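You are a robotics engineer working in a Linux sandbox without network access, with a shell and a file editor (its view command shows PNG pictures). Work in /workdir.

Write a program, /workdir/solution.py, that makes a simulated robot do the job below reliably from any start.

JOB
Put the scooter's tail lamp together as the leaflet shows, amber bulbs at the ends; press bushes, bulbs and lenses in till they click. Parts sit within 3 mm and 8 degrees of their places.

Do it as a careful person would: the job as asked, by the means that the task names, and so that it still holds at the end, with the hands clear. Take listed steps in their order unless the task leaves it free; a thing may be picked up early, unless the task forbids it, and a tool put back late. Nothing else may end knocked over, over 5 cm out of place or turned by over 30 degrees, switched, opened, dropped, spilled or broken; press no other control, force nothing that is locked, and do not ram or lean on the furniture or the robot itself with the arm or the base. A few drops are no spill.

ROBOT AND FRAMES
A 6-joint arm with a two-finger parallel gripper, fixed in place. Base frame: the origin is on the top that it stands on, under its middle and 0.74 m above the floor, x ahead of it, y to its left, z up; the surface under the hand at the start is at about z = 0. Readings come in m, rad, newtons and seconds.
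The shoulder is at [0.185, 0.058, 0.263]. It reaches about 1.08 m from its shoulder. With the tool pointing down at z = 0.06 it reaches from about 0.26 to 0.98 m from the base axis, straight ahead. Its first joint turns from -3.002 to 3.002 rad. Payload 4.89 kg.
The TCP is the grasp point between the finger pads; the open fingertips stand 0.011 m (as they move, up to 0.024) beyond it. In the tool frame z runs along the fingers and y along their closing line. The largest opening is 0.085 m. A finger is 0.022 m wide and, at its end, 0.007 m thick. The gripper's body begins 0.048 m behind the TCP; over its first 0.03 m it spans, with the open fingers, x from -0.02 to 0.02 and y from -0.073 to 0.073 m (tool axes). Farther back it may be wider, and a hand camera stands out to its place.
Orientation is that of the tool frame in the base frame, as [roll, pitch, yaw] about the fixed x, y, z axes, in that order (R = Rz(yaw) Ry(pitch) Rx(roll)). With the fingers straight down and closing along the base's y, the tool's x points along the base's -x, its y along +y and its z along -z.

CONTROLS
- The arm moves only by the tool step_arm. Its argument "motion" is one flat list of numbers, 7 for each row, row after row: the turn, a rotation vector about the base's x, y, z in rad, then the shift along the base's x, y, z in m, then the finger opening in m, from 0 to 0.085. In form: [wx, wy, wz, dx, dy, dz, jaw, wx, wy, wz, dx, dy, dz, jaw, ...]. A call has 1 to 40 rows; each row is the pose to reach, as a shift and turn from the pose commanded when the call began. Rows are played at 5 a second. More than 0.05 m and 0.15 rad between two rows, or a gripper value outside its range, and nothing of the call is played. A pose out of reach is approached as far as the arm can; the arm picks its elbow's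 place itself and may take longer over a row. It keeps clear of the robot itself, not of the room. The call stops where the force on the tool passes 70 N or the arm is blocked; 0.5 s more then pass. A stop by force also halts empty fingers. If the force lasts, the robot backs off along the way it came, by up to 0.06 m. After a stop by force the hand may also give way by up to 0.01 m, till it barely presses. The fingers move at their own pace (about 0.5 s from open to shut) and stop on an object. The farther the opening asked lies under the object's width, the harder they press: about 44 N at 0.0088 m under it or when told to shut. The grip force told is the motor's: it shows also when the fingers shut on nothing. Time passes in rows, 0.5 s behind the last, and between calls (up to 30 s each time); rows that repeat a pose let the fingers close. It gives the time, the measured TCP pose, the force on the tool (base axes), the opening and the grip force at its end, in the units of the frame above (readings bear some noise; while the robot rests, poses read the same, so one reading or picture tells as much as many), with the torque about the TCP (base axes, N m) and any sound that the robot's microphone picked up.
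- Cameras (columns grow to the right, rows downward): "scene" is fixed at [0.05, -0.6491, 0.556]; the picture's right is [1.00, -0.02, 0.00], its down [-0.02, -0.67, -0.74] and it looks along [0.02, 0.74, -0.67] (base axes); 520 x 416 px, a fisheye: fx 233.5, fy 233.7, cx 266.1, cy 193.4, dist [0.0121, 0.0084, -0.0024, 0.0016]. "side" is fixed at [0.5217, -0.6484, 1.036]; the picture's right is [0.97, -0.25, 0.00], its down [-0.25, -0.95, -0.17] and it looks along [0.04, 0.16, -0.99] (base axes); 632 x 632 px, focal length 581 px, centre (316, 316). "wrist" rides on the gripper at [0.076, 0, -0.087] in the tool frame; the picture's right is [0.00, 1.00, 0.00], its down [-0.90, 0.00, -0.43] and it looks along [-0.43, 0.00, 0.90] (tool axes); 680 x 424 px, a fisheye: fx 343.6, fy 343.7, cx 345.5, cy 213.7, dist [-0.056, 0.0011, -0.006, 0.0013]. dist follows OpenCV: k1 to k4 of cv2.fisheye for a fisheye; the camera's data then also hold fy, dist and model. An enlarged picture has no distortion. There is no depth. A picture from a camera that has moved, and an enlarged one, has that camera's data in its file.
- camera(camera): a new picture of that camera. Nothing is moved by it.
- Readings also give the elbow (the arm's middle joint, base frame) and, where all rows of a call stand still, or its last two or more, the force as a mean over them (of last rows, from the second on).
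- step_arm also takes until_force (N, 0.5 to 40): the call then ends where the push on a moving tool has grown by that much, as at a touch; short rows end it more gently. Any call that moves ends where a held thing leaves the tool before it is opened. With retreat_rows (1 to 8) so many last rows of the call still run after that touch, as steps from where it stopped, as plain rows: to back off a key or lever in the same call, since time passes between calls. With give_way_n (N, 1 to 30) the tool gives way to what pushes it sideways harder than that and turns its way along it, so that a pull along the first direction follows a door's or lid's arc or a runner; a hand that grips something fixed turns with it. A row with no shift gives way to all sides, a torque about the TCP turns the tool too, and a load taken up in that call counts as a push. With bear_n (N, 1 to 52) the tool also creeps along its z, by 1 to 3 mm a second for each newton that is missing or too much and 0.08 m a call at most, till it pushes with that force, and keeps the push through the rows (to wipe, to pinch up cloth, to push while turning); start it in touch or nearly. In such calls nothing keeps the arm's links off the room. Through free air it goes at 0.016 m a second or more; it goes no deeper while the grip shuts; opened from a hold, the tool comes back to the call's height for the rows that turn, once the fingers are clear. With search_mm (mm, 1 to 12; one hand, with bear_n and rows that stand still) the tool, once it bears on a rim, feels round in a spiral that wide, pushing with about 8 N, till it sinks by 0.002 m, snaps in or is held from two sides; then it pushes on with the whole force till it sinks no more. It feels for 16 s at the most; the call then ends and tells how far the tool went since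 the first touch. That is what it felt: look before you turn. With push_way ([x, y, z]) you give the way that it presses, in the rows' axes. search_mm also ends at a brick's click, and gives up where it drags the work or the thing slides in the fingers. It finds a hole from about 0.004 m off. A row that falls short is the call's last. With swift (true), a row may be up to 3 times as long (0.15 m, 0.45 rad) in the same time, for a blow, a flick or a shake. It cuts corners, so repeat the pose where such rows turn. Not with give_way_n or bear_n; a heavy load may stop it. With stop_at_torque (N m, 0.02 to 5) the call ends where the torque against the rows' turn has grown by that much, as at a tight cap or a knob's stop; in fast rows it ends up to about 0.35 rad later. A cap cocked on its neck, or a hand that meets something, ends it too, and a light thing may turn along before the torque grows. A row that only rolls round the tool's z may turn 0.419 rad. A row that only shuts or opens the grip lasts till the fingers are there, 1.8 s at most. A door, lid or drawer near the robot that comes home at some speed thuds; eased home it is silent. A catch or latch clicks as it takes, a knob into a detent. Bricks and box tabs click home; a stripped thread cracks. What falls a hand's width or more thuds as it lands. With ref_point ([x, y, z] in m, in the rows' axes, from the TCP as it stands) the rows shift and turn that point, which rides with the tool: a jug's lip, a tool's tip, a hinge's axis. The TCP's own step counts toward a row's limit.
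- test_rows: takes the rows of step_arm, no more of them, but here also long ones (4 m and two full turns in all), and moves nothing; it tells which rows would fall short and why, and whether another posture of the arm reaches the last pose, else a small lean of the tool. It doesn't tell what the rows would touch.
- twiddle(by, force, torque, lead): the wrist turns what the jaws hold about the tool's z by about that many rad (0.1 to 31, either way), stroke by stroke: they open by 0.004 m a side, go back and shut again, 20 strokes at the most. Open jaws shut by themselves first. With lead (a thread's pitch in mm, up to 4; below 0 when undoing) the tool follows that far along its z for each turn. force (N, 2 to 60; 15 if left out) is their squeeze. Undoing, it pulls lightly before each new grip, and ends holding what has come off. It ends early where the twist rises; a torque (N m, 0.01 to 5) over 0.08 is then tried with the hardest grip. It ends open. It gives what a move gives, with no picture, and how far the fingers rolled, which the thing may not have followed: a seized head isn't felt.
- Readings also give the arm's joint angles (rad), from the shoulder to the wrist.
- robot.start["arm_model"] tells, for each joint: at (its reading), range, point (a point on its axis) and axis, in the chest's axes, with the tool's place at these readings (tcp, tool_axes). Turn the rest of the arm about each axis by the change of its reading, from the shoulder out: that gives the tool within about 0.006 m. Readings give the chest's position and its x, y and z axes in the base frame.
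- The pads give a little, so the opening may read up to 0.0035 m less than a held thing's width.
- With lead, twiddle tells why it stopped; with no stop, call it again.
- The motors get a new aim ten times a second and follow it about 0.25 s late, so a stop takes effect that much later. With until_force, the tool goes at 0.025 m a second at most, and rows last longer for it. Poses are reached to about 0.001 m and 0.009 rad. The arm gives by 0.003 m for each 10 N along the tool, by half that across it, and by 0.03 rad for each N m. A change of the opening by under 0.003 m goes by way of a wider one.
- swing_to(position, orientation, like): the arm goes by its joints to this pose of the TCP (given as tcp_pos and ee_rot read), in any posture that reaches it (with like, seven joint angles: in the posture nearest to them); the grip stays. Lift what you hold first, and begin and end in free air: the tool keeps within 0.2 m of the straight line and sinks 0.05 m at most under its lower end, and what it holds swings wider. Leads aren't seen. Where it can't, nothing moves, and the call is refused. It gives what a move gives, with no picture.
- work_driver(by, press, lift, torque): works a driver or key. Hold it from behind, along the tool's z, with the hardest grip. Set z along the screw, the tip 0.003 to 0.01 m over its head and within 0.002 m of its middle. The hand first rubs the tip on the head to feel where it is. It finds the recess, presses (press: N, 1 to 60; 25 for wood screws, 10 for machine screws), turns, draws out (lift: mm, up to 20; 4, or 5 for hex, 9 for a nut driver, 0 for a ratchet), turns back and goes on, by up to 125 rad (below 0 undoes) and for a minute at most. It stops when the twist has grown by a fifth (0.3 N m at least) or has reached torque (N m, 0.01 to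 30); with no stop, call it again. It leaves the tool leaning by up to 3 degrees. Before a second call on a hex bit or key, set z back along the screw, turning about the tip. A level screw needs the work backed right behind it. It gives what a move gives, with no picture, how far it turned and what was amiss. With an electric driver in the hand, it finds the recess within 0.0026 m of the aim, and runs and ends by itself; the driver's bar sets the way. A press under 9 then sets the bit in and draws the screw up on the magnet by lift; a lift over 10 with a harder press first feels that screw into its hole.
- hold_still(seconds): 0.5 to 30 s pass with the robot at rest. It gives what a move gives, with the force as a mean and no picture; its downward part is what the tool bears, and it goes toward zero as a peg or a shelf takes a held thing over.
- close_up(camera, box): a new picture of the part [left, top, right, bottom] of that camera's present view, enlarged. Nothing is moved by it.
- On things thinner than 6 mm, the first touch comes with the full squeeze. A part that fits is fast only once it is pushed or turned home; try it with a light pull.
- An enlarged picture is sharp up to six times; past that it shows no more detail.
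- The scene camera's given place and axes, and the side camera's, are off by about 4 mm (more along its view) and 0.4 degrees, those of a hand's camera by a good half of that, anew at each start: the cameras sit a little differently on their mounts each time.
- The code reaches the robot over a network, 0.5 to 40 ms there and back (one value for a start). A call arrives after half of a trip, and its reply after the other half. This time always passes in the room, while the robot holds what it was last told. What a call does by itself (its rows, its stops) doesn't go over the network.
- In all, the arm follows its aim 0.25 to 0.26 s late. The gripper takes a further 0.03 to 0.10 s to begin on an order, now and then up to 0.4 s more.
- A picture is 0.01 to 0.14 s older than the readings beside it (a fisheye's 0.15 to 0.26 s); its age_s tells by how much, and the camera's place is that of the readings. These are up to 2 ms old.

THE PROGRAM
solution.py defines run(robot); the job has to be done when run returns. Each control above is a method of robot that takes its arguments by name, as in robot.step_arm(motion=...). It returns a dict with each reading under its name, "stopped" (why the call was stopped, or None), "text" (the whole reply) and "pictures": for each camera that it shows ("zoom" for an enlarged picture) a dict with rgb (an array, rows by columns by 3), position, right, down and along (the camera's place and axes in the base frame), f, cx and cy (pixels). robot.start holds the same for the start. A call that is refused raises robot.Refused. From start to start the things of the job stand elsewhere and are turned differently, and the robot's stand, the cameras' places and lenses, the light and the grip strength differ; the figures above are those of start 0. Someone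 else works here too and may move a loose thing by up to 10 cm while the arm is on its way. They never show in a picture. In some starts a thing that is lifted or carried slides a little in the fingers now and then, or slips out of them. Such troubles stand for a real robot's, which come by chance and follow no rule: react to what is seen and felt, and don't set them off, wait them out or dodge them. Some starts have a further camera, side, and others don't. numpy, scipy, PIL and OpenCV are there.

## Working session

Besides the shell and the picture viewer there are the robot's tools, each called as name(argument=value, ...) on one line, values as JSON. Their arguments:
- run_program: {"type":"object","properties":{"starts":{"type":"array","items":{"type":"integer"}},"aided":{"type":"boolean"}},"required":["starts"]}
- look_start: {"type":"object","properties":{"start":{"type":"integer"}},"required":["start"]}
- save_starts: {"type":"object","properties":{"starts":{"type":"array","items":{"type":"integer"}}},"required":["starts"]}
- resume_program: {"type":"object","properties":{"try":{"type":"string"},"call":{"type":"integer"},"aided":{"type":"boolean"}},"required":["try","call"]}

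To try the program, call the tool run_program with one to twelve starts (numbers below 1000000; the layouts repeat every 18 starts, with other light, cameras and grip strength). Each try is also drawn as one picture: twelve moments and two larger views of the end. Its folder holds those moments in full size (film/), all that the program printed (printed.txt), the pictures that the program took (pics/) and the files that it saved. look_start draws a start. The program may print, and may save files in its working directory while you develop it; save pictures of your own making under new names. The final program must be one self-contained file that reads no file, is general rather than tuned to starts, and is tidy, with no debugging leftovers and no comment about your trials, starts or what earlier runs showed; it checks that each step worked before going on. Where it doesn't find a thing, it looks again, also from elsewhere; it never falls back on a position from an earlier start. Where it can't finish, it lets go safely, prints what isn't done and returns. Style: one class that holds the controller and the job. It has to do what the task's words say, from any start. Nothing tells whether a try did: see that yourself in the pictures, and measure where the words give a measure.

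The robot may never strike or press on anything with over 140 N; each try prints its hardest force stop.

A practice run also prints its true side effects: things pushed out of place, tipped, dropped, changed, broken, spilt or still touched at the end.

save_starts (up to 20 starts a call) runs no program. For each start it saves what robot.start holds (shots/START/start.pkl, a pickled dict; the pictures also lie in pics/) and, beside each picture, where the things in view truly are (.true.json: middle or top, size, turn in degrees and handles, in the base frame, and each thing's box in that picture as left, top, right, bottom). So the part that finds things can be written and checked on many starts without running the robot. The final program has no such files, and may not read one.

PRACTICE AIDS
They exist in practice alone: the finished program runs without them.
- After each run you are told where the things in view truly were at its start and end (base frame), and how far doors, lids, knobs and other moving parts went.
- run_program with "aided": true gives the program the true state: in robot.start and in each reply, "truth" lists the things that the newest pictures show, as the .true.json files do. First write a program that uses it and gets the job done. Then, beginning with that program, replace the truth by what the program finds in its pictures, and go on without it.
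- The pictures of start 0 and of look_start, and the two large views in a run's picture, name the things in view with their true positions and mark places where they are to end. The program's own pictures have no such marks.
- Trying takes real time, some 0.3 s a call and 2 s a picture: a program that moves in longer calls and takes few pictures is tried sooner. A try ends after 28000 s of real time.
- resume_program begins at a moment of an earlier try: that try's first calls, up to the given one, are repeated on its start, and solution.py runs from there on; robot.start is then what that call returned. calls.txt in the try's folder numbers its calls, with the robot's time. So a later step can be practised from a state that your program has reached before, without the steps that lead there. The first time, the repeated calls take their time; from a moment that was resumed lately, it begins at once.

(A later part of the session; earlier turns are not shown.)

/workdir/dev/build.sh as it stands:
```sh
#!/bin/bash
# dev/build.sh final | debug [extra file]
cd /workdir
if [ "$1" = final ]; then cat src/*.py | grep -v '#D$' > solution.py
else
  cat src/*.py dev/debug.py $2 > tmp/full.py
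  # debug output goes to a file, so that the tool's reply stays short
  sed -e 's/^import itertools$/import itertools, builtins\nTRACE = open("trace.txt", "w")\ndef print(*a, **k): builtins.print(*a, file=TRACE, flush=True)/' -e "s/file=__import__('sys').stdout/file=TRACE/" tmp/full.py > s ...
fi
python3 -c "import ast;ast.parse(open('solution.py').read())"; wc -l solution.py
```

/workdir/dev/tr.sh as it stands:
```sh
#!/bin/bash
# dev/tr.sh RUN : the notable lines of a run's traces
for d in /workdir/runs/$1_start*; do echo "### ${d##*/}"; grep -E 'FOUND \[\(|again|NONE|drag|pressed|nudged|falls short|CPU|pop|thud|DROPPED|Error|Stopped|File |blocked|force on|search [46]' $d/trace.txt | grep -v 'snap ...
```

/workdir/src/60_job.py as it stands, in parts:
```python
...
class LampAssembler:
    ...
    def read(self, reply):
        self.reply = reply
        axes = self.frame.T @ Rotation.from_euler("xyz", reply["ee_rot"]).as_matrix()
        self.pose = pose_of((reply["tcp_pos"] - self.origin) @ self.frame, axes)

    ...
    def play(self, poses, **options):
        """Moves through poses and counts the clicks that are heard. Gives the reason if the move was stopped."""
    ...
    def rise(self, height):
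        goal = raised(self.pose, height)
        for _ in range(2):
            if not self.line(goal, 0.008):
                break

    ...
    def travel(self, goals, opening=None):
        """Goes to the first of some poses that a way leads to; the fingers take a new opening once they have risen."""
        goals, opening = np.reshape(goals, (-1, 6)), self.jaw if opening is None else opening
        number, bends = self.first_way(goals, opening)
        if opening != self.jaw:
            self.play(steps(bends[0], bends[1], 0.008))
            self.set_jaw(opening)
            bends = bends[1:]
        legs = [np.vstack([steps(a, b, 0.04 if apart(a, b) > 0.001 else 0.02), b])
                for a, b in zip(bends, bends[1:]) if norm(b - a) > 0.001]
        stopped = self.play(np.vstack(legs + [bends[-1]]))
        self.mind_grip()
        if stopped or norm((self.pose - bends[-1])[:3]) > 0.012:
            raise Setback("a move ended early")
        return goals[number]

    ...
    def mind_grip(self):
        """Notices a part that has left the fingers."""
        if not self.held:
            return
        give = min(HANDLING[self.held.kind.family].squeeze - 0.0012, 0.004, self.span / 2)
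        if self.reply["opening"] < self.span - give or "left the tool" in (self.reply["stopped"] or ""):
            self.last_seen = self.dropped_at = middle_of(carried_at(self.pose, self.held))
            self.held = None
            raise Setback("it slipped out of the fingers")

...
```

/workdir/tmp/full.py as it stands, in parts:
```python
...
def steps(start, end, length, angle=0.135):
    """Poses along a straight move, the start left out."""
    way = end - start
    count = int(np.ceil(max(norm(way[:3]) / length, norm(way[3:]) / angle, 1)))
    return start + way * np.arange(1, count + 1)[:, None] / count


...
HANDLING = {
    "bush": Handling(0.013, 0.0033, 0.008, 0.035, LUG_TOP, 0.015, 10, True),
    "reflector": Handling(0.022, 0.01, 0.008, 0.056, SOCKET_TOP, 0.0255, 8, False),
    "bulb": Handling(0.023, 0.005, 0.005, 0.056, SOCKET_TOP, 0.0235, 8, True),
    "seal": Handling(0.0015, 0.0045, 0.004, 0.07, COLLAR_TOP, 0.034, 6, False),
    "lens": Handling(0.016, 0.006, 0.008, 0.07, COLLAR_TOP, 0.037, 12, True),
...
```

View /workdir/runs/050_start96/film.png

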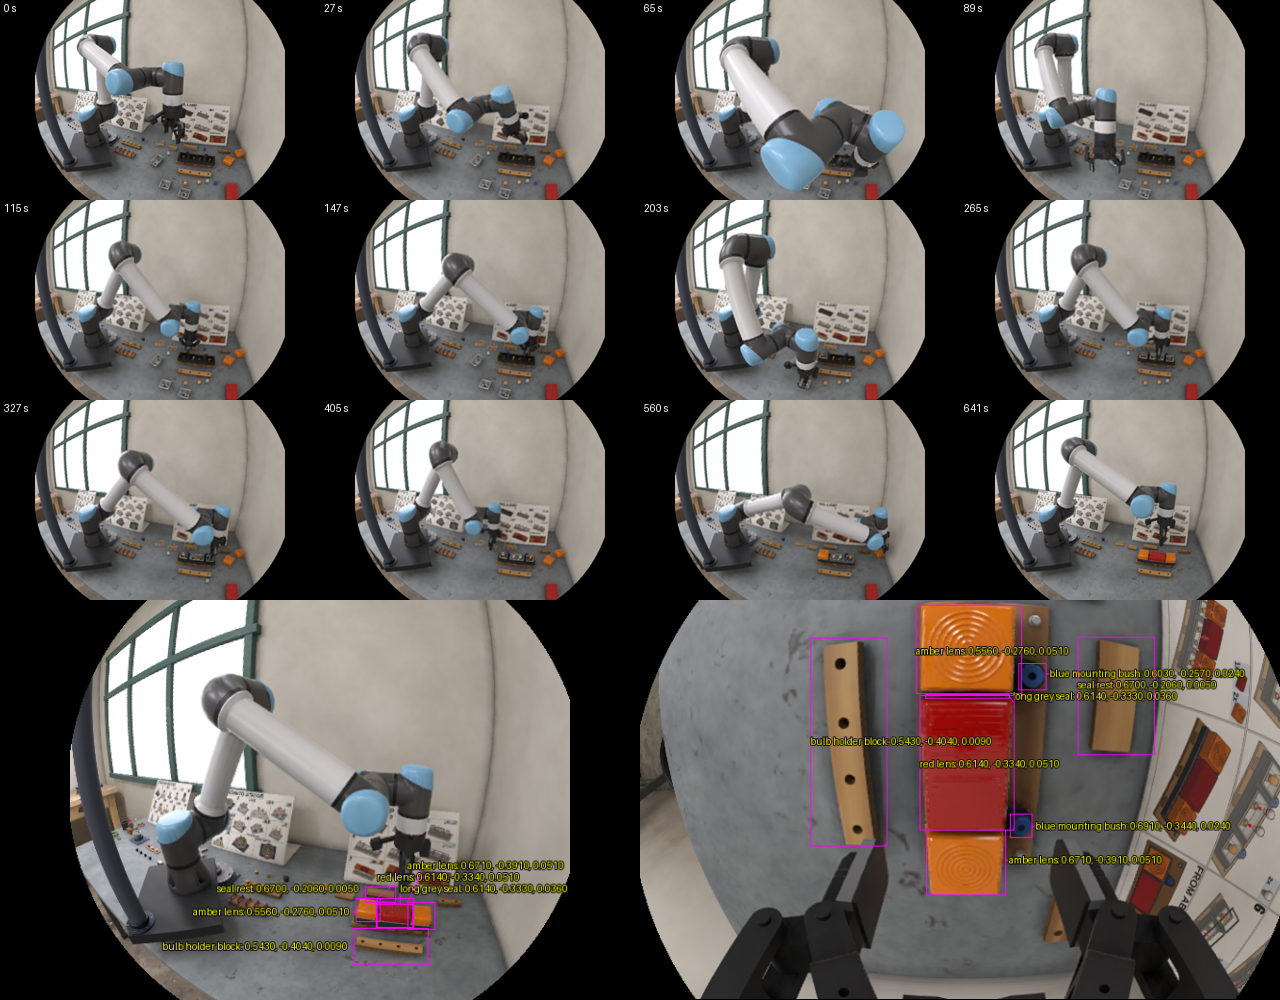

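```bash
cd /workdir; for s in 100 101 103 104 97; do echo "## $s"; grep -B5 -A3 "slipped" runs/050_start$s/trace.txt | cut -c1-150 | grep -v pregrasp; done | head -90
```

```text
## 100
  grip [0.2 0.3 0.6] 0.0592 13.6 held [ 0.2  0.  15.4]
   inhand 84 | 0.65 [ 0.7 -0.  -0. ] [ 0. -0. -0.] | 0.76 [1.3 0.1 1.7] [ 0.1  4.7 -0.2] 
  lowered to [0.1 1.1 5.9] [0.6, -0.4, 0.5]
  search 2 from [0.1 1.1 5.9] to [-1.2  0.5  3. ] 6 [-1.0, -0.5, 0.0] 0.059 stopped in row 8: the held thi
square seal: it slipped out of the fingers; trying again
     [484 s]  stopped in row 1: the held thing left the tool; the commande 0.059
   seat [85, 86] [-81.6   0.3  36. ] z [0.01 0.   1.  ] [0.98 0.97] moved [-0.6  0.3  0.5] 
== square seal 0.081 488.4
## 101
   examined [35, 36] [100.2 119.9   9. ] z [ 0. -0.  1.] [0.99 0.99]  
  grasp  [ 0.1    0.12   0.034  1.309 -0.     0.   ] 0.03 0.0
  grip [ 0.  -0.1  0.6] 0.0177 31.0 held [-0.1  0.  25.7]
     [158 s]  stopped in row 12: the held thing left the tool; the command 0.0083
blue bush: it slipped out of the fingers; trying again
   seat [38, 39] [-60.5  44.5  26.3] z [ 0.07 -0.07  1.  ] [0.1  0.09] moved [ 1.5 -2.5  2.3] 
   seat [38, 40] [-60.4  48.   23.3] z [0.   0.01 1.  ] [0.19 0.22] moved [ 1.6  1.  -0.7] 
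   seat [38, 41] [-64.6  48.1  25.6] z [-0.06  0.06  1.  ] [0.22 0.22] moved [-2.6  1.1  1.6] 
--
  grip [ 0.1  0.8 -0. ] 0.0592 12.2 held [ 0.4  0.  14.8]
   inhand 93 | 0.78 [ 0.1 -0.1  0. ] [-0.  0.  0.] | 0.85 [ 1.3 -0.2 -0.3] [-0.1 -1.2  0.2] 
  lowered to [-0.1 -0.3  5.4] [-0.6, 0.7, 0.5]
  search 2 from [-0.1 -0.3  5.4] to [ 0.3 -0.4  2.9] 6 [0.3, 1.7, 2.7] 0.0588 stopped in row 8: the held thi
square seal: it slipped out of the fingers; trying again
   seat [94, 95] [80.8  0.2 36. ] z [0.01 0.   1.  ] [0.99 0.95] moved [-0.2  0.2  0.5] 
== long seal 0 521.2
   (call 474)
## 103
  grip [-0.2  0.4 -0. ] 0.0592 6.2 held [-0.2  0.  14.8]
   inhand 84 | 0.63 [ 1.  0. -0.] [ 0. -0. -0.] | 0.66 [ 0.8  0.1 -0.2] [ 0.1 -1.1 -0.1] 
  lowered to [0.5 0.1 5.9] [-0.2, 0.3, -0.9]
  search 2 from [0.5 0.1 5.9] to [-0.7  0.7  3.2] 6 [0.9, -0.2, 0.2] 0.0593 stopped in row 8: the held thi
square seal: it slipped out of the fingers; trying again
   seat [85, 86] [-81.6   0.1  36.1] z [-0.01  0.    1.  ] [0.99 0.98] moved [-0.6  0.1  0.6] 
== square seal 0.081 500.0
   (call 446)
--
  grip [0.7 0.7 0.6] 0.0591 6.4 held [ 0.7  0.  15.5]
   inhand 96 | 0.82 [-0.2  0.1  0. ] [-0.  0.  0.] | 0.86 [-0.8 -0.1  1.4] [ 0.  -0.9 -0.1] 
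  lowered to [-0.3 -0.4  5.7] [-0.8, -0.1, 0.2]
  search 2 from [-0.3 -0.4  5.7] to [ 0.8 -1.8  2.3] 6 [-0.4, -0.2, 1.7] 0.0603 stopped in row 8: the held thi
long seal: it slipped out of the fingers; trying again
     [569 s]  stopped in row 1: the held thing left the tool; the commande 0.0603
   seat [97, 98] [ 0.1 -0.4 36.3] z [0.01 0.   1.  ] [0.98 0.98] moved [ 0.1 -0.4  0.8] 
== amber lens -0.081 573.8
## 104
   examined [81, 82] [-27.3 130.6  10.5] z [0.01 0.   1.  ] [0.99 0.97]  
  grasp  [-0.027  0.131  0.025 -0.003 -0.     0.   ] 0.072 0.03
  grip [ 0.1 -0.7  0.3] 0.0592 10.3 held [ 0.1  0.  15.1]
     [461 s]  stopped in row 3: the held thing left the tool; the commande 0.0553
long seal: it slipped out of the fingers; trying again
   examined [84, 85] [-27.5 130.   10.6] z [0. 0. 1.] [0.99 0.98]  
  grasp  [-0.03   0.13   0.025  3.141 -0.     0.   ] 0.072 0.81
## 97
  grip [ 0.1 -0.1  0.5] 0.0591 8.8 held [ 0.2  0.  15.4]
   inhand 93 | 0.64 [0.9 0.2 0. ] [-0. -0.  0.] | 0.83 [-1.   0.2  1.4] [-0.   0.3 -0.1] 
  lowered to [0.2 0.2 6.2] [0.3, 0.5, 0.9]
  search 2 from [0.2 0.2 6.2] to [1.7 0.6 2.4] 6 [0.4, -1.2, 0.7] 0.0591 stopped in row 8: the held thi
long seal: it slipped out of the fingers; trying again
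   seat [94, 95] [ 2.9  0.5 39. ] z [0.05 0.04 1.  ] [0.97 0.87] moved [2.9 0.5 3.5] 
  nudged [-4.1 -1.3 -0. ] [ -3.2  -0.8 -19.9] [1.9, 0.7, 2.8]
   seat [96, 97] [ 0.5 -0.2 36.1] z [0.02 0.   1.  ] [0.96 0.99] moved [ 0.5 -0.2  0.6] 
```

```bash
cd /workdir; python3 - <<'F'
p='src/60_job.py'; s=open(p).read()
old=s[s.index('        give = min(HANDLING[self.held.kind.family].squeeze'):s.index('            self.last_seen = self.dropped_at =')]
new='''        felt_to_leave = "left the tool" in (self.reply["stopped"] or "")
        give = 0.001 if felt_to_leave else min(HANDLING[self.held.kind.family].squeeze - 0.0012, 0.004)
        if self.reply["opening"] < self.span - min(give, self.span / 2):
'''
s=s.replace(old,new)
old='''            self.play(steps(bends[0], bends[1], 0.008))
'''
assert old in s
s=s.replace(old,'''            self.rise(bends[1][2] - self.pose[2])
''')
open(p,'w').write(s)
F
grep -h "left the tool" runs/0[2-5]*/trace.txt | awk '{print $NF}' | sort | uniq -c | awk '{printf "%s×%s ", $2, $1}'; echo; grep -h -A1 "grasp RIM" runs/04*/trace.txt >/dev/null; grep -h "^  grip .* 0.00[0-9]* " runs/04[09]*/trace.txt | awk '{for(i=1;i<=NF;i++) if($i ~ /^0\.00[0-9]+$/) printf "%s ", $i}'; echo; sed -n '/== square seal 0.081/,/== amber lens/p' runs/050_start102/trace.txt | cut -c1-140 | grep -v pregrasp | head -40
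```

```text
0.0002×2 0.0083×2 0.0101×1 0.0108×1 0.0405×1 0.0417×2 0.0419×1 0.0423×1 0.0424×1 0.0452×1 0.0453×1 0.0454×1 0.0457×1 0.0504×1 0.0548×1 0.0553×2 0.059×1 0.0603×1 
0.0018 0.0026 0.0029 0.0027 0.0028 0.003 0.003 0.0032 0.0029 0.0028 0.0032 0.0016 0.0016 0.0032 0.0002 0.0033 0.0027 0.0032 0.0028 0.003 0.0017 0.0015 0.0018 
== square seal 0.081 506.5
   (call 451)
   examined [89, 90] [-253.    88.5   10.7] z [0.01 0.   1.  ] [1.   0.99]  
  grasp  [-0.253  0.089  0.026  0.028 -0.     0.   ] 0.072 0.02
  grip [-0.1 -0.   0.1] 0.0593 8.0 held [-0.1  0.  14.9]
   inhand 92 | 0.68 [-0.1  0.  -0. ] [ 0. -0. -0.] | 0.75 [ 1.   0.1 -0.5] [ 0.1 -1.3 -0.2] 
  lowered to [ 0.3 -0.2  3.8] [-0.5, 0.2, -0.3]
   seat [93, 94] [80.6 -0.  36.1] z [0.02 0.   1.  ] [0.99 0.95] moved [-0.4 -0.   0.6] 
== long seal 0 543.7
   (call 489)
   examined [95, 96] [-23.  130.8  10.9] z [0.01 0.   1.  ] [0.99 0.98]  
  grasp  [-0.023  0.131  0.026 -0.074 -0.     0.   ] 0.072 0.25
  grip [-0.5  0.3 -0.8] 0.059 8.6 held [-0.5  0.  14.1]
   inhand 98 | 0.86 [ 0.6  0.1 -0. ] [-0.  0. -0.] | 0.92 [ 0.8  0.2 -0.3] [-0.   0.7 -0.1] 
  lowered to [-0.3 -0.8  5.3] [-0.1, -0.3, 0.1]
  search 2 from [-0.3 -0.8  5.3] to [-2.9 -3.3  3.6] 6 [5.4, -4.9, 4.8] 0.059 None
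   seat [99, 100] [-0.6 -2.5 39.2] z [ 0.02 -0.08  1.  ] [0.97 0.89] moved [-0.6 -2.5  3.7] 
  nudged [ 0.2  4.  -0. ] [ -0.1   3.3 -22.8] [-0.4, 0.4, 2.4]
   seat [101, 102] [-0.5  0.5 36.2] z [0.02 0.   1.  ] [0.96 0.99] moved [-0.5  0.5  0.7] 
== amber lens -0.081 611.4
```

```bash
cd /workdir; dev/build.sh final; python3 dev/lint.py | grep -v "shadows\|unused local"; awk 'length>120' solution.py; cp solution.py tmp/final_1055.py; dev/build.sh debug
```

```text
1721 solution.py
unused __init__
unused run
long 0
1806 solution.py
```

run_program(starts=[105,106,107,108,109,110,111,112,113])

```text
start 105: the program ran to its end; ended at 688 s after 622 calls; force stops 0; side effects: none; picture: runs/051_start105/film.png
truly, at the start (base frame, m): square reflector middle [0.394, -0.167, 0.012], turned -88.0 degrees; square grey seal middle [0.554, -0.113, 0.011], turned -48.0 degrees; long reflector middle [0.48, -0.252, 0.012], turned -93.0 degrees; long grey seal middle [0.7, -0.242, 0.011], turned -45.0 degrees; square reflector middle [0.353, -0.386, 0.012], turned -50.0 degrees; square grey seal middle [0.619, -0.169, 0.011], turned -46.0 degrees; amber lens middle [0.777, -0.343, 0.014], turned -97.0 degrees; amber flasher bulb middle [0.555, -0.361, 0.017], turned 17.0 degrees; red lens middle [0.825, -0.503, 0.014], turned -78.0 degrees; clear stop bulb middle [0.647, -0.538, 0.017], turned 135.0 degrees; clear stop bulb middle [0.471, -0.481, 0.017], turned 43.0 degrees; amber lens middle [0.735, -0.666, 0.014], turned -4.0 degrees; amber flasher bulb middle [0.673, -0.593, 0.017], turned 81.0 degrees; blue mounting bush middle [0.617, -0.413, 0.009], turned -172.0 degrees; blue mounting bush middle [0.602, -0.59, 0.009], turned 60.0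 degrees; bulb holder block middle [0.578, -0.44, 0.009], turned -45.0 degrees
truly, at the end (base frame, m): square reflector middle [0.706, -0.427, 0.032], turned -45.0 degrees; square grey seal middle [0.707, -0.426, 0.036], turned -45.0 degrees; long reflector middle [0.649, -0.369, 0.032], turned -45.0 degrees; long grey seal middle [0.649, -0.369, 0.036], turned -45.0 degrees; square reflector middle [0.592, -0.312, 0.032], turned -134.0 degrees; square grey seal middle [0.592, -0.311, 0.035], turned -45.0 degrees; amber lens middle [0.592, -0.312, 0.051], turned -44.0 degrees; amber flasher bulb middle [0.592, -0.312, 0.04], turned 92.0 degrees; red lens middle [0.649, -0.369, 0.051], turned -45.0 degrees; clear stop bulb middle [0.635, -0.355, 0.04], turned 165.0 degrees; clear stop bulb middle [0.663, -0.383, 0.04], turned 59.0 degrees; amber lens middle [0.706, -0.426, 0.051], turned 45.0 degrees; amber flasher bulb middle [0.706, -0.426, 0.04], turned 141.0 degrees; blue mounting bush middle [0.639, -0.292, 0.024], turned 19.0 degrees; blue mounting bush middle [0.726, -0.38, 0.024], turned 90.0 degrees; bulb holder block middle [0.578, -0.44, 0.009], turned -45.0 degrees

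start 106: the program ran to its end; ended at 683 s after 621 calls; force stops 0; side effects: none; picture: runs/051_start106/film.png
truly, at the start (base frame, m): square reflector middle [0.347, -0.279, 0.012], turned -90.0 degrees; square grey seal middle [0.444, -0.014, 0.011], turned -23.0 degrees; long reflector middle [0.41, -0.151, 0.012], turned 123.0 degrees; long grey seal middle [0.622, -0.166, 0.011], turned -50.0 degrees; square reflector middle [0.357, -0.073, 0.012], turned 67.0 degrees; square grey seal middle [0.507, -0.095, 0.011], turned -70.0 degrees; amber lens middle [0.618, -0.484, 0.014], turned 143.0 degrees; amber flasher bulb middle [0.53, -0.324, 0.017], turned -14.0 degrees; red lens middle [0.753, -0.436, 0.014], turned 146.0 degrees; clear stop bulb middle [0.522, -0.501, 0.017], turned 138.0 degrees; clear stop bulb middle [0.433, -0.267, 0.017], turned 90.0 degrees; amber lens middle [0.585, -0.612, 0.014], turned 64.0 degrees; amber flasher bulb middle [0.469, -0.486, 0.017], turned -135.0 degrees; blue mounting bush middle [0.91, -0.396, 0.009], turned -108.0 degrees; blue mounting bush middle [0.677, -0.527, 0.009], turned -78.0 degrees; bulb holder block middle [0.508, -0.369, 0.009], turned -45.0 degrees
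truly, at the end (base frame, m): square reflector middle [0.522, -0.241, 0.032], turned 45.0 degrees; square grey seal middle [0.636, -0.355, 0.036], turned -45.0 degrees; long reflector middle [0.578, -0.298, 0.032], turned 135.0 degrees; long grey seal middle [0.579, -0.298, 0.035], turned -45.0 degrees; square reflector middle [0.636, -0.355, 0.032], turned 44.0 degrees; square grey seal middle [0.521, -0.241, 0.036], turned -45.0 degrees; amber lens middle [0.521, -0.241, 0.051], turned -135.0 degrees; amber flasher bulb middle [0.521, -0.241, 0.04], turned -105.0 degrees; red lens middle [0.579, -0.298, 0.051], turned 135.0 degrees; clear stop bulb middle [0.564, -0.284, 0.04], turned 153.0 degrees; clear stop bulb middle [0.593, -0.312, 0.04], turned 105.0 degrees; amber lens middle [0.636, -0.355, 0.051], turned 45.0 degrees; amber flasher bulb middle [0.636, -0.355, 0.04], turned -119.0 degrees; blue mounting bush middle [0.656, -0.309, 0.024], turned 163.0 degrees; blue mounting bush middle [0.568, -0.221, 0.024], turned -163.0 degrees; bulb holder block middle [0.508, -0.369, 0.009], turned -45.0 degrees

start 107: the program ran to its end; ended at 790 s after 701 calls; force stops 0; side effects: none; picture: runs/051_start107/film.png
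truly, at the start (base frame, m): square reflector middle [0.431, -0.193, 0.012], turned 176.0 degrees; square grey seal middle [0.641, -0.063, 0.011], turned -37.0 degrees; long reflector middle [0.58, -0.177, 0.012], turned 43.0 degrees; long grey seal middle [0.828, -0.229, 0.011], turned -47.0 degrees; square reflector middle [0.454, -0.358, 0.012], turned 143.0 degrees; square grey seal middle [0.73, -0.141, 0.011], turned -66.0 degrees; amber lens middle [0.872, -0.486, 0.014], turned -47.0 degrees; amber flasher bulb middle [0.589, -0.45, 0.017], turned 0.0 degrees; red lens middle [0.749, -0.572, 0.014], turned 128.0 degrees; clear stop bulb middle [0.655, -0.459, 0.017], turned 72.0 degrees; clear stop bulb middle [0.618, -0.238, 0.017], turned -116.0 degrees; amber lens middle [0.627, -0.524, 0.014], turned -120.0 degrees; amber flasher bulb middle [0.708, -0.43, 0.023], turned -46.0 degrees; blue mounting bush middle [0.878, -0.609, 0.009], turned -132.0 degrees; blue mounting bush middle [0.891, -0.315, 0.009], turned -63.0 degrees; yellow locking pin middle [0.489, -0.046, 0.017], turned -45.0 degrees
truly, at the end (base frame, m): square reflector middle [0.812, -0.391, 0.032], turned -135.0 degrees; square grey seal middle [0.813, -0.391, 0.035], turned -45.0 degrees; long reflector middle [0.756, -0.333, 0.032], turned 135.0 degrees; long grey seal middle [0.755, -0.333, 0.036], turned -45.0 degrees; square reflector middle [0.698, -0.276, 0.032], turned 45.0 degrees; square grey seal middle [0.698, -0.276, 0.035], turned -45.0 degrees; amber lens middle [0.698, -0.276, 0.051], turned -45.0 degrees; amber flasher bulb middle [0.813, -0.391, 0.04], turned 14.0 degrees; red lens middle [0.755, -0.333, 0.051], turned 135.0 degrees; clear stop bulb middle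 [0.741, -0.319, 0.04], turned 86.0 degrees; clear stop bulb middle [0.769, -0.348, 0.04], turned -116.0 degrees; amber lens middle [0.813, -0.391, 0.051], turned -45.0 degrees; amber flasher bulb middle [0.698, -0.276, 0.04], turned -31.0 degrees; blue mounting bush middle [0.745, -0.256, 0.024], turned -26.0 degrees; blue mounting bush middle [0.832, -0.344, 0.024], turned 16.0 degrees; bulb holder block middle [0.69, -0.412, 0.009], turned -46.0 degrees

start 108: the program ran to its end; ended at 645 s after 565 calls; force stops 0; side effects: none; picture: runs/051_start108/film.png
truly, at the start (base frame, m): square reflector middle [0.46, -0.466, 0.012], turned -14.0 degrees; square grey seal middle [0.505, -0.056, 0.011], turned -14.0 degrees; long reflector middle [0.393, -0.214, 0.012], turned -109.0 degrees; long grey seal middle [0.68, -0.22, 0.011], turned -36.0 degrees; square reflector middle [0.351, -0.344, 0.012], turned 4.0 degrees; square grey seal middle [0.554, -0.138, 0.011], turned -43.0 degrees; amber lens middle [0.683, -0.668, 0.014], turned -165.0 degrees; amber flasher bulb middle [0.496, -0.203, 0.017], turned -151.0 degrees; red lens middle [0.739, -0.507, 0.014], turned -34.0 degrees; clear stop bulb middle [0.625, -0.426, 0.017], turned -146.0 degrees; clear stop bulb middle [0.443, -0.293, 0.017], turned -49.0 degrees; amber lens middle [0.562, -0.583, 0.014], turned -76.0 degrees; amber flasher bulb middle [0.542, -0.429, 0.023], turned -49.0 degrees; blue mounting bush middle [0.806, -0.317, 0.009], turned 121.0 degrees; blue mounting bush middle [0.822, -0.498, 0.009], turned -174.0 degrees; bulb holder block middle [0.526, -0.41, 0.009], turned -49.0 degrees
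truly, at the end (base frame, m): square reflector middle [0.556, -0.277, 0.032], turned 135.0 degrees; square grey seal middle [0.671, -0.39, 0.035], turned -45.0 degrees; long reflector middle [0.614, -0.333, 0.032], turned -45.0 degrees; long grey seal middle [0.614, -0.334, 0.036], turned -45.0 degrees; square reflector middle [0.671, -0.391, 0.032], turned 45.0 degrees; square grey seal middle [0.557, -0.276, 0.036], turned -45.0 degrees; amber lens middle [0.671, -0.391, 0.051], turned -135.0 degrees; amber flasher bulb middle [0.671, -0.391, 0.04], turned -151.0 degrees; red lens middle [0.614, -0.334, 0.051], turned -45.0 degrees; clear stop bulb middle [0.6, -0.319, 0.04], turned 139.0 degrees; clear stop bulb middle [0.628, -0.348, 0.04], turned -34.0 degrees; amber lens middle [0.557, -0.276, 0.051], turned -45.0 degrees; amber flasher bulb middle [0.557, -0.276, 0.04], turned -37.0 degrees; blue mounting bush middle [0.691, -0.344, 0.024], turned 91.0 degrees; blue mounting bush middle [0.603, -0.256, 0.024], turned 157.0 degrees; bulb holder block middle [0.526, -0.41, 0.009], turned -49.0 degrees

start 109: the program ran to its end; ended at 657 s after 582 calls; force stops 0; side effects: none; picture: runs/051_start109/film.png
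truly, at the start (base frame, m): square reflector middle [0.287, -0.229, 0.012], turned -104.0 degrees; square grey seal middle [0.526, -0.082, 0.011], turned -73.0 degrees; long reflector middle [0.455, -0.192, 0.012], turned 137.0 degrees; long grey seal middle [0.708, -0.246, 0.011], turned -50.0 degrees; square reflector middle [0.431, -0.273, 0.012], turned 120.0 degrees; square grey seal middle [0.608, -0.172, 0.011], turned -45.0 degrees; amber lens middle [0.634, -0.632, 0.014], turned -48.0 degrees; amber flasher bulb middle [0.537, -0.459, 0.017], turned 155.0 degrees; red lens middle [0.806, -0.517, 0.014], turned -49.0 degrees; clear stop bulb middle [0.691, -0.534, 0.017], turned 61.0 degrees; clear stop bulb middle [0.449, -0.389, 0.017], turned 162.0 degrees; amber lens middle [0.757, -0.599, 0.014], turned -16.0 degrees; amber flasher bulb middle [0.658, -0.573, 0.017], turned -76.0 degrees; blue mounting bush middle [0.864, -0.487, 0.009], turned -35.0 degrees; blue mounting bush middle [0.596, -0.526, 0.009], turned 79.0 degrees; red pole washer middle [0.32, -0.146, 0.019], turned -45.0 degrees
truly, at the end (base frame, m): square reflector middle [0.706, -0.426, 0.032], turned -45.0 degrees; long reflector middle [0.649, -0.369, 0.032], turned 135.0 degrees; long grey seal middle [0.649, -0.369, 0.036], turned -45.0 degrees; square reflector middle [0.592, -0.312, 0.032], turned -135.0 degrees; square grey seal middle [0.592, -0.312, 0.036], turned -45.0 degrees; amber lens middle [0.706, -0.426, 0.051], turned -135.0 degrees; amber flasher bulb middle [0.592, -0.312, 0.04], turned 156.0 degrees; red lens middle [0.649, -0.369, 0.051], turned -45.0 degrees; clear stop bulb middle [0.635, -0.355, 0.04], turned 105.0 degrees; clear stop bulb middle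 [0.663, -0.383, 0.04], turned 176.0 degrees; amber lens middle [0.592, -0.312, 0.051], turned 45.0 degrees; amber flasher bulb middle [0.706, -0.426, 0.04], turned -91.0 degrees; blue mounting bush middle [0.639, -0.292, 0.024], turned -79.0 degrees; blue mounting bush middle [0.726, -0.38, 0.024], turned 96.0 degrees; bulb holder block middle [0.578, -0.44, 0.009], turned -45.0 degrees; seal rest middle [0.708, -0.246, 0.005], turned -50.0 degrees

start 110: the program ran to its end; ended at 748 s after 643 calls; force stops 0; side effects: none; picture: runs/051_start110/film.png
truly, at the start (base frame, m): square reflector middle [0.47, -0.273, 0.012], turned 45.0 degrees; square grey seal middle [0.544, -0.074, 0.011], turned -63.0 degrees; long reflector middle [0.389, -0.46, 0.012], turned -133.0 degrees; long grey seal middle [0.751, -0.229, 0.011], turned -46.0 degrees; square reflector middle [0.369, -0.25, 0.012], turned 135.0 degrees; square grey seal middle [0.626, -0.149, 0.011], turned -16.0 degrees; amber lens middle [0.511, -0.476, 0.014], turned 59.0 degrees; amber flasher bulb middle [0.661, -0.418, 0.023], turned -48.0 degrees; red lens middle [0.897, -0.502, 0.014], turned -45.0 degrees; clear stop bulb middle [0.735, -0.555, 0.017], turned 151.0 degrees; clear stop bulb middle [0.558, -0.371, 0.017], turned 75.0 degrees; amber lens middle [0.737, -0.638, 0.014], turned 128.0 degrees; amber flasher bulb middle [0.694, -0.455, 0.023], turned -48.0 degrees; blue mounting bush middle [0.806, -0.519, 0.009], turned -119.0 degrees; blue mounting bush middle [0.987, -0.443, 0.009], turned -66.0 degrees; yellow locking pin middle [0.419, -0.047, 0.017], turned -45.0 degrees
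truly, at the end (base frame, m): square reflector middle [0.627, -0.276, 0.032], turned -45.0 degrees; square grey seal middle [0.742, -0.391, 0.036], turned -44.0 degrees; long reflector middle [0.685, -0.333, 0.032], turned -45.0 degrees; long grey seal middle [0.684, -0.333, 0.036], turned -45.0 degrees; square reflector middle [0.742, -0.391, 0.032], turned 135.0 degrees; square grey seal middle [0.628, -0.276, 0.036], turned -45.0 degrees; amber lens middle [0.627, -0.276, 0.051], turned 45.0 degrees; amber flasher bulb middle [0.627, -0.276, 0.04], turned -34.0 degrees; red lens middle [0.685, -0.333, 0.051], turned 135.0 degrees; clear stop bulb middle [0.67, -0.319, 0.04], turned -149.0 degrees; clear stop bulb middle [0.699, -0.348, 0.04], turned 90.0 degrees; amber lens middle [0.742, -0.391, 0.051], turned -135.0 degrees; amber flasher bulb middle [0.742, -0.391, 0.04], turned -33.0 degrees; blue mounting bush middle [0.762, -0.344, 0.024], turned -119.0 degrees; blue mounting bush middle [0.674, -0.256, 0.024], turned -36.0 degrees; bulb holder block middle [0.677, -0.436, 0.009], turned -48.0 degrees

start 111: the program ran to its end; ended at 645 s after 599 calls; force stops 0; side effects: none; picture: runs/051_start111/film.png
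truly, at the start (base frame, m): square reflector middle [0.504, -0.141, 0.012], turned -148.0 degrees; square grey seal middle [0.439, -0.084, 0.011], turned -77.0 degrees; long reflector middle [0.441, -0.209, 0.012], turned 46.0 degrees; long grey seal middle [0.747, -0.229, 0.011], turned -43.0 degrees; square reflector middle [0.336, -0.212, 0.012], turned 25.0 degrees; square grey seal middle [0.621, -0.09, 0.011], turned -70.0 degrees; amber lens middle [0.727, -0.455, 0.014], turned -53.0 degrees; amber flasher bulb middle [0.499, -0.259, 0.017], turned 166.0 degrees; red lens middle [0.855, -0.485, 0.014], turned 162.0 degrees; clear stop bulb middle [0.618, -0.5, 0.017], turned -16.0 degrees; clear stop bulb middle [0.463, -0.359, 0.017], turned 38.0 degrees; amber lens middle [0.534, -0.621, 0.014], turned 154.0 degrees; amber flasher bulb middle [0.552, -0.479, 0.017], turned -92.0 degrees; blue mounting bush middle [0.579, -0.428, 0.009], turned -67.0 degrees; blue mounting bush middle [0.824, -0.389, 0.009], turned 32.0 degrees; bulb holder block middle [0.579, -0.369, 0.009], turned -45.0 degrees
truly, at the end (base frame, m): square reflector middle [0.592, -0.241, 0.032], turned -45.0 degrees; square grey seal middle [0.707, -0.356, 0.036], turned -45.0 degrees; long reflector middle [0.649, -0.298, 0.032], turned 135.0 degrees; long grey seal middle [0.649, -0.299, 0.036], turned -45.0 degrees; square reflector middle [0.706, -0.355, 0.032], turned 45.0 degrees; square grey seal middle [0.592, -0.241, 0.035], turned -45.0 degrees; amber lens middle [0.592, -0.241, 0.051], turned -45.0 degrees; amber flasher bulb middle [0.592, -0.241, 0.04], turned -170.0 degrees; red lens middle [0.649, -0.298, 0.051], turned 135.0 degrees; clear stop bulb middle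 [0.635, -0.284, 0.04], turned -2.0 degrees; clear stop bulb middle [0.663, -0.312, 0.04], turned 54.0 degrees; amber lens middle [0.707, -0.355, 0.051], turned 135.0 degrees; amber flasher bulb middle [0.707, -0.355, 0.04], turned -77.0 degrees; blue mounting bush middle [0.639, -0.221, 0.024], turned -38.0 degrees; blue mounting bush middle [0.726, -0.309, 0.024], turned 32.0 degrees; bulb holder block middle [0.579, -0.369, 0.009], turned -45.0 degrees

start 112: the program ran to its end; ended at 663 s after 587 calls; force stops 0; side effects: none; picture: runs/051_start112/film.png
truly, at the start (base frame, m): square reflector middle [0.452, -0.371, 0.012], turned -29.0 degrees; square grey seal middle [0.518, -0.106, 0.011], turned -76.0 degrees; long reflector middle [0.424, -0.239, 0.012], turned 95.0 degrees; long grey seal middle [0.699, -0.254, 0.011], turned -42.0 degrees; square reflector middle [0.634, 0.029, 0.012], turned 77.0 degrees; square grey seal middle [0.633, -0.183, 0.011], turned -47.0 degrees; amber lens middle [0.693, -0.542, 0.014], turned 53.0 degrees; amber flasher bulb middle [0.583, -0.417, 0.023], turned -50.0 degrees; red lens middle [0.813, -0.484, 0.014], turned -139.0 degrees; clear stop bulb middle [0.452, -0.553, 0.017], turned 58.0 degrees; clear stop bulb middle [0.506, -0.478, 0.017], turned -141.0 degrees; amber lens middle [0.756, -0.634, 0.014], turned -66.0 degrees; amber flasher bulb middle [0.548, -0.46, 0.017], turned -130.0 degrees; blue mounting bush middle [0.758, -0.317, 0.009], turned 41.0 degrees; blue mounting bush middle [0.81, -0.321, 0.009], turned 137.0 degrees; black pickup middle [0.437, -0.015, 0.014], turned -37.0 degrees
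truly, at the end (base frame, m): square reflector middle [0.592, -0.312, 0.032], turned -135.0 degrees; square grey seal middle [0.707, -0.426, 0.036], turned -45.0 degrees; long reflector middle [0.649, -0.369, 0.032], turned 135.0 degrees; long grey seal middle [0.65, -0.369, 0.035], turned -45.0 degrees; square reflector middle [0.706, -0.426, 0.032], turned 45.0 degrees; square grey seal middle [0.593, -0.312, 0.035], turned -45.0 degrees; amber lens middle [0.592, -0.312, 0.051], turned -45.0 degrees; amber flasher bulb middle [0.592, -0.312, 0.04], turned -36.0 degrees; red lens middle [0.649, -0.369, 0.051], turned -45.0 degrees; clear stop bulb middle [0.663, -0.383, 0.04], turned 68.0 degrees; clear stop bulb middle [0.635, -0.355, 0.04], turned -125.0 degrees; amber lens middle [0.707, -0.426, 0.051], turned -45.0 degrees; amber flasher bulb middle [0.707, -0.426, 0.04], turned -116.0 degrees; blue mounting bush middle [0.639, -0.292, 0.024], turned 11.0 degrees; blue mounting bush middle [0.726, -0.379, 0.024], turned 63.0 degrees; bulb holder block middle [0.599, -0.436, 0.009], turned -50.0 degrees

start 113: the program ran to its end; ended at 877 s after 768 calls; force stops 0; side effects: none; picture: runs/051_start113/film.png
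truly, at the start (base frame, m): square reflector middle [0.509, -0.384, 0.012], turned 32.0 degrees; square grey seal middle [0.623, -0.106, 0.011], turned -28.0 degrees; long reflector middle [0.576, -0.256, 0.012], turned 35.0 degrees; long grey seal middle [0.825, -0.246, 0.011], turned -45.0 degrees; square reflector middle [0.418, -0.421, 0.012], turned -112.0 degrees; square grey seal middle [0.697, -0.15, 0.011], turned -47.0 degrees; amber lens middle [0.589, -0.485, 0.014], turned -131.0 degrees; amber flasher bulb middle [0.67, -0.384, 0.023], turned -59.0 degrees; red lens middle [0.878, -0.479, 0.014], turned -129.0 degrees; clear stop bulb middle [0.654, -0.536, 0.017], turned -71.0 degrees; clear stop bulb middle [0.596, -0.321, 0.017], turned -11.0 degrees; amber lens middle [0.846, -0.667, 0.014], turned 108.0 degrees; amber flasher bulb middle [0.696, -0.426, 0.023], turned -59.0 degrees; blue mounting bush middle [0.855, -0.427, 0.009], turned 44.0 degrees; blue mounting bush middle [0.929, -0.331, 0.009], turned 18.0 degrees
truly, at the end (base frame, m): square reflector middle [0.698, -0.276, 0.032], turned -45.0 degrees; square grey seal middle [0.812, -0.391, 0.036], turned -45.0 degrees; long reflector middle [0.755, -0.333, 0.032], turned 135.0 degrees; long grey seal middle [0.755, -0.333, 0.035], turned -45.0 degrees; square reflector middle [0.813, -0.391, 0.032], turned -135.0 degrees; square grey seal middle [0.698, -0.276, 0.036], turned -45.0 degrees; amber lens middle [0.698, -0.276, 0.051], turned -135.0 degrees; amber flasher bulb middle [0.698, -0.276, 0.04], turned -44.0 degrees; red lens middle [0.755, -0.334, 0.051], turned -45.0 degrees; clear stop bulb middle [0.741, -0.32, 0.04], turned -42.0 degrees; clear stop bulb middle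 [0.769, -0.348, 0.04], turned 5.0 degrees; amber lens middle [0.812, -0.391, 0.051], turned 45.0 degrees; amber flasher bulb middle [0.812, -0.391, 0.04], turned -44.0 degrees; blue mounting bush middle [0.745, -0.257, 0.024], turned 79.0 degrees; blue mounting bush middle [0.832, -0.344, 0.024], turned 18.0 degrees; bulb holder block middle [0.683, -0.405, 0.009], turned -59.0 degrees
```

```bash
cd /workdir; dev/tr.sh 051 110 10 | grep -v "FOUND\|CPU"; for d in runs/051_*; do echo -n "${d##*/}: downs $(grep -c 'set down' $d/trace.txt) $(grep -c 'put together' $d/trace.txt); "; done
```

```text
### 051_start105
long reflector: it slipped out of the fingers; trying again
### 051_start106
blue bush: it is no longer where it was; trying again
   examined NONE [28, 29] []
   examined NONE [28, 30] []
   examined NONE [28, 31] []
  nudged [-2.1 -0.6 -0. ] [ -1.6   0.1 -22.8] [-0.4, 0.4, 2.7]
### 051_start107
  nudged [-2.8 -0.7 -0. ] [ -2.   -1.  -23.4] [-0.6, 0.6, 2.9]
### 051_start108
### 051_start109
### 051_start110
  nudged [-3.9 -0.6 -0. ] [ -4.3  -1.2 -22.9] [-0.3, 0.5, 3.5]
### 051_start111
  nudged [-3.  -0.6 -0. ] [ -3.7  -0.6 -22.7] [-1.6, -0.2, 2.9]
### 051_start112
amber lens: it slipped out of the fingers; trying again
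   examined NONE [98, 99] []
   examined NONE [98, 100] []
### 051_start113
  nudged [-2.9 -1.  -0. ] [ -3.2  -1.3 -22.2] [0.0, 0.0, 2.2]
  drag [ 0.194 -0.018  0.067  5.76   0.25   0.   ] [-0.016 -0.058  0.   ]
  drag [ 0.183 -0.061  0.065  5.236  0.25   0.   ] [-0.03  -0.052  0.   ]
051_start105: downs 2 1; 051_start106: downs 1 1; 051_start107: downs 4 1; 051_start108: downs 1 1; 051_start109: downs 1 1; 051_start110: downs 3 1; 051_start111: downs 1 1; 051_start112: downs 1 1; 051_start113: downs 6 1; 
```

```bash
cd /workdir; sed -n '/== square seal -0.081/,/== long seal/p' runs/051_start109/trace.txt | grep "seat \[" | cut -c1-120; grep -B6 -A14 "slipped" runs/051_start112/trace.txt | cut -c1-150; grep -B5 -A5 "slipped" runs/051_start105/trace.txt | cut -c1-150
```

```text
   seat [77, 78] [-81.4   0.4  36. ] z [-0.02  0.    1.  ] [0.99 0.99] moved [-0.4  0.4  0.5] 
   seat [83, 84] [80.8  0.1 36.1] z [0.01 0.01 1.  ] [0.99 0.95] moved [-0.2  0.1  0.6] 
== amber lens -0.081 502.1
   (call 452)
   examined [95, 96] [152.9 -92.5  13.8] z [ 0. -0.  1.] [0.97 0.91]  
  grasp  [ 0.153 -0.092  0.03  -1.427 -0.     0.   ] 0.066 0.7
   pregrasp [97] [153.2 -92.5  13.8] z [ 0. -0.  1.] [0.95] moved [ 0.2  0.  -0. ] 
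  grip [-0.3 -0.6 -0.1] 0.05 0.1 held [ 0.5  0.  16. ]
amber lens: it slipped out of the fingers; trying again
   examined NONE [98, 99] []
   examined NONE [98, 100] []
   examined [98, 101] [ 171.8 -170.2   13.7] z [ 0. -0.  1.] [0.94 0.96]  
  grasp  [ 0.172 -0.17   0.03   1.747 -0.     0.   ] 0.071 0.08
   pregrasp [102] [ 171.7 -170.3   13.7] z [ 0.   -0.01  1.  ] [0.93] moved [-0.1 -0.1 -0. ] 
  grip [0.3 0.  0.1] 0.0579 34.6 held [-0.   0.  16.2]
   inhand 103 | 0.77 [-0.3 -0.1 -0. ] [0. 0. 0.] | 0.89 [-0.3 -0.2 -0.2] [ 0.   2.3 -0. ] 
  search 2 from [0.4 0.1 6.1] to [0.3 0.5 0.4] 7 [0.5, 1.4, 0.7] 0.0579 stopped in row 7: it sank and 
== amber lens 0.081 559.9
   (call 502)
   examined [104, 105] [ 262.6 -112.7   13.6] z [ 0. -0.  1.] [0.93 0.91]  
  grasp  [ 0.26  -0.112  0.029 -0.366  0.2    0.002] 0.071 0.47
   pregrasp [106] [ 262.8 -113.    13.6] z [ 0. -0.  1.] [0.88] moved [ 0.2 -0.3 -0. ] 
  grip [-0.  -0.1  0.8] 0.0581 35.3 held [ 0.7  0.  16.8]
   (call 203)
   examined [47, 48] [-202.8  -35.7   12. ] z [-0.  0.  1.] [0.98 0.94]  
  grasp  [-0.203 -0.036  0.041 -0.842 -0.    -0.   ] 0.06 3.13
   pregrasp [49] [-202.7  -35.9   12. ] z [-0.  0.  1.] [0.96] moved [ 0.  -0.2  0. ] 
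  grip [0.2 0.3 0.6] 0.039 0.0 held [ 0.1  0.  29.8]
long reflector: it slipped out of the fingers; trying again
   examined [50, 51] [-214.3  -46.1   12.1] z [ 0. -0.  1.] [0.98 0.99]  
  grasp RIM [-0.231 -0.062  0.042 -0.822 -0.     0.001] 0.015 3.11
   pregrasp [52] [-213.9  -45.9   12.1] z [ 0. -0.  1.] [0.95] moved [0.4 0.2 0. ] 
  grip [ 0.1 -0.2 -0.1] 0.0019 18.0 held [ 0.3 23.  29.5]
   inhand 53 | 0.88 [-0.2 -0.1  0. ] [-0. -0. -0.] | 0.89 [-0.  -0.1  0.3] [-0.1  0.5 -0. ] 
```

View /workdir/runs/051_start109/film.png

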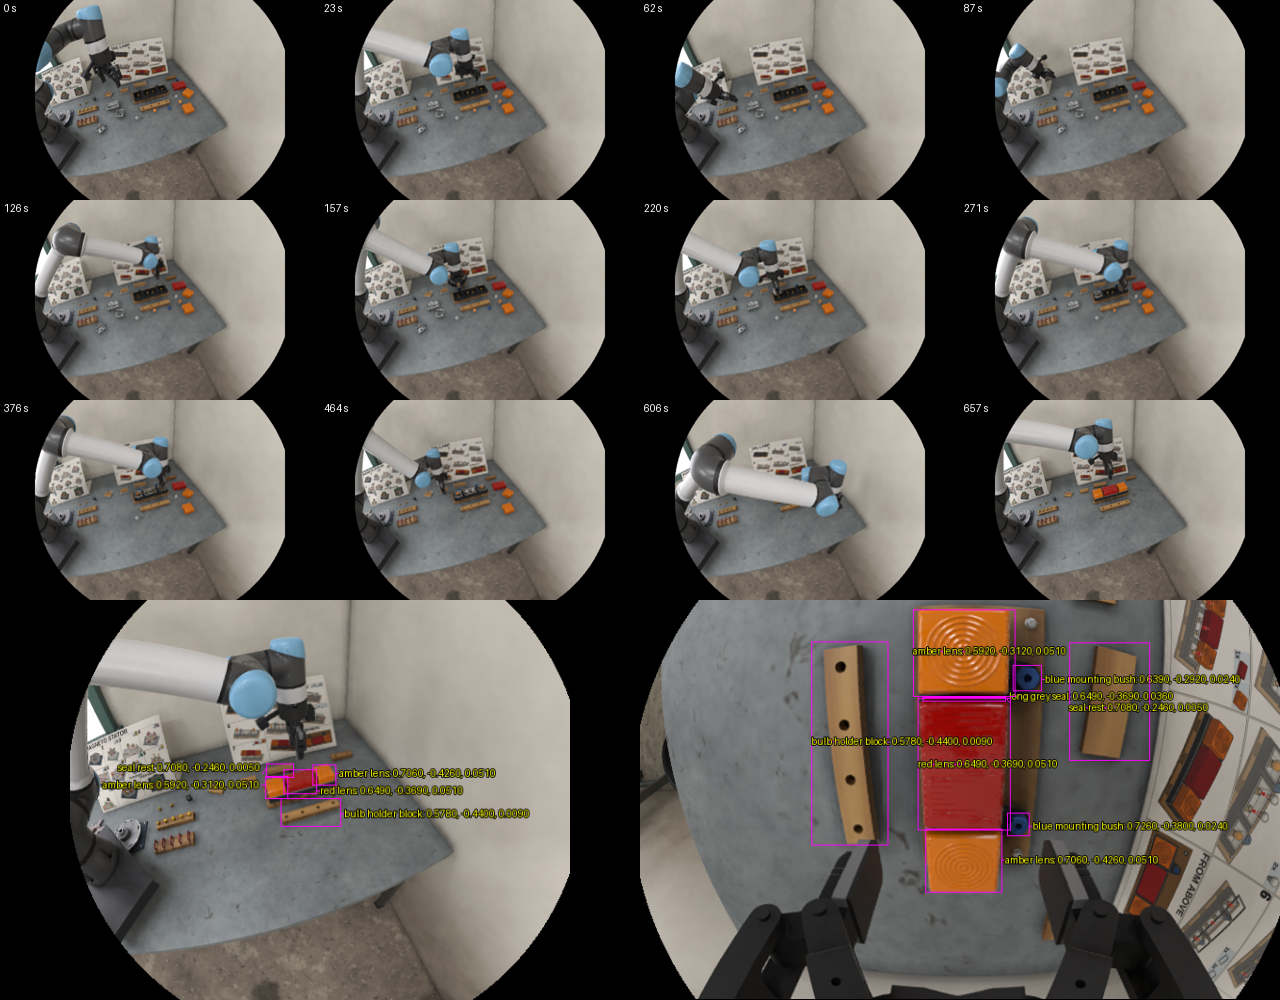

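```bash
cd /workdir; cat dev/build.sh; dev/build.sh final; python3 dev/lint.py | grep -v "shadows\|unused local"; awk 'length>120' solution.py; wc -l solution.py; diff solution.py tmp/final_1055.py && echo same
```

```text
#!/bin/bash
# dev/build.sh final | debug [extra file]
cd /workdir
if [ "$1" = final ]; then cat src/*.py | grep -v '#D$' > solution.py
else
  cat src/*.py dev/debug.py $2 > tmp/full.py
  # debug output goes to a file, so that the tool's reply stays short
  sed -e 's/^import itertools$/import itertools, builtins\nTRACE = open("trace.txt", "w")\ndef print(*a, **k): builtins.print(*a, file=TRACE, flush=True)/' -e "s/file=__import__('sys').stdout/file=TRACE/" tmp/full.py > solution.py
fi
python3 -c "import ast;ast.parse(open('solution.py').read())"; wc -l solution.py
1721 solution.py
unused __init__
unused run
long 0
1721 solution.py
same
```

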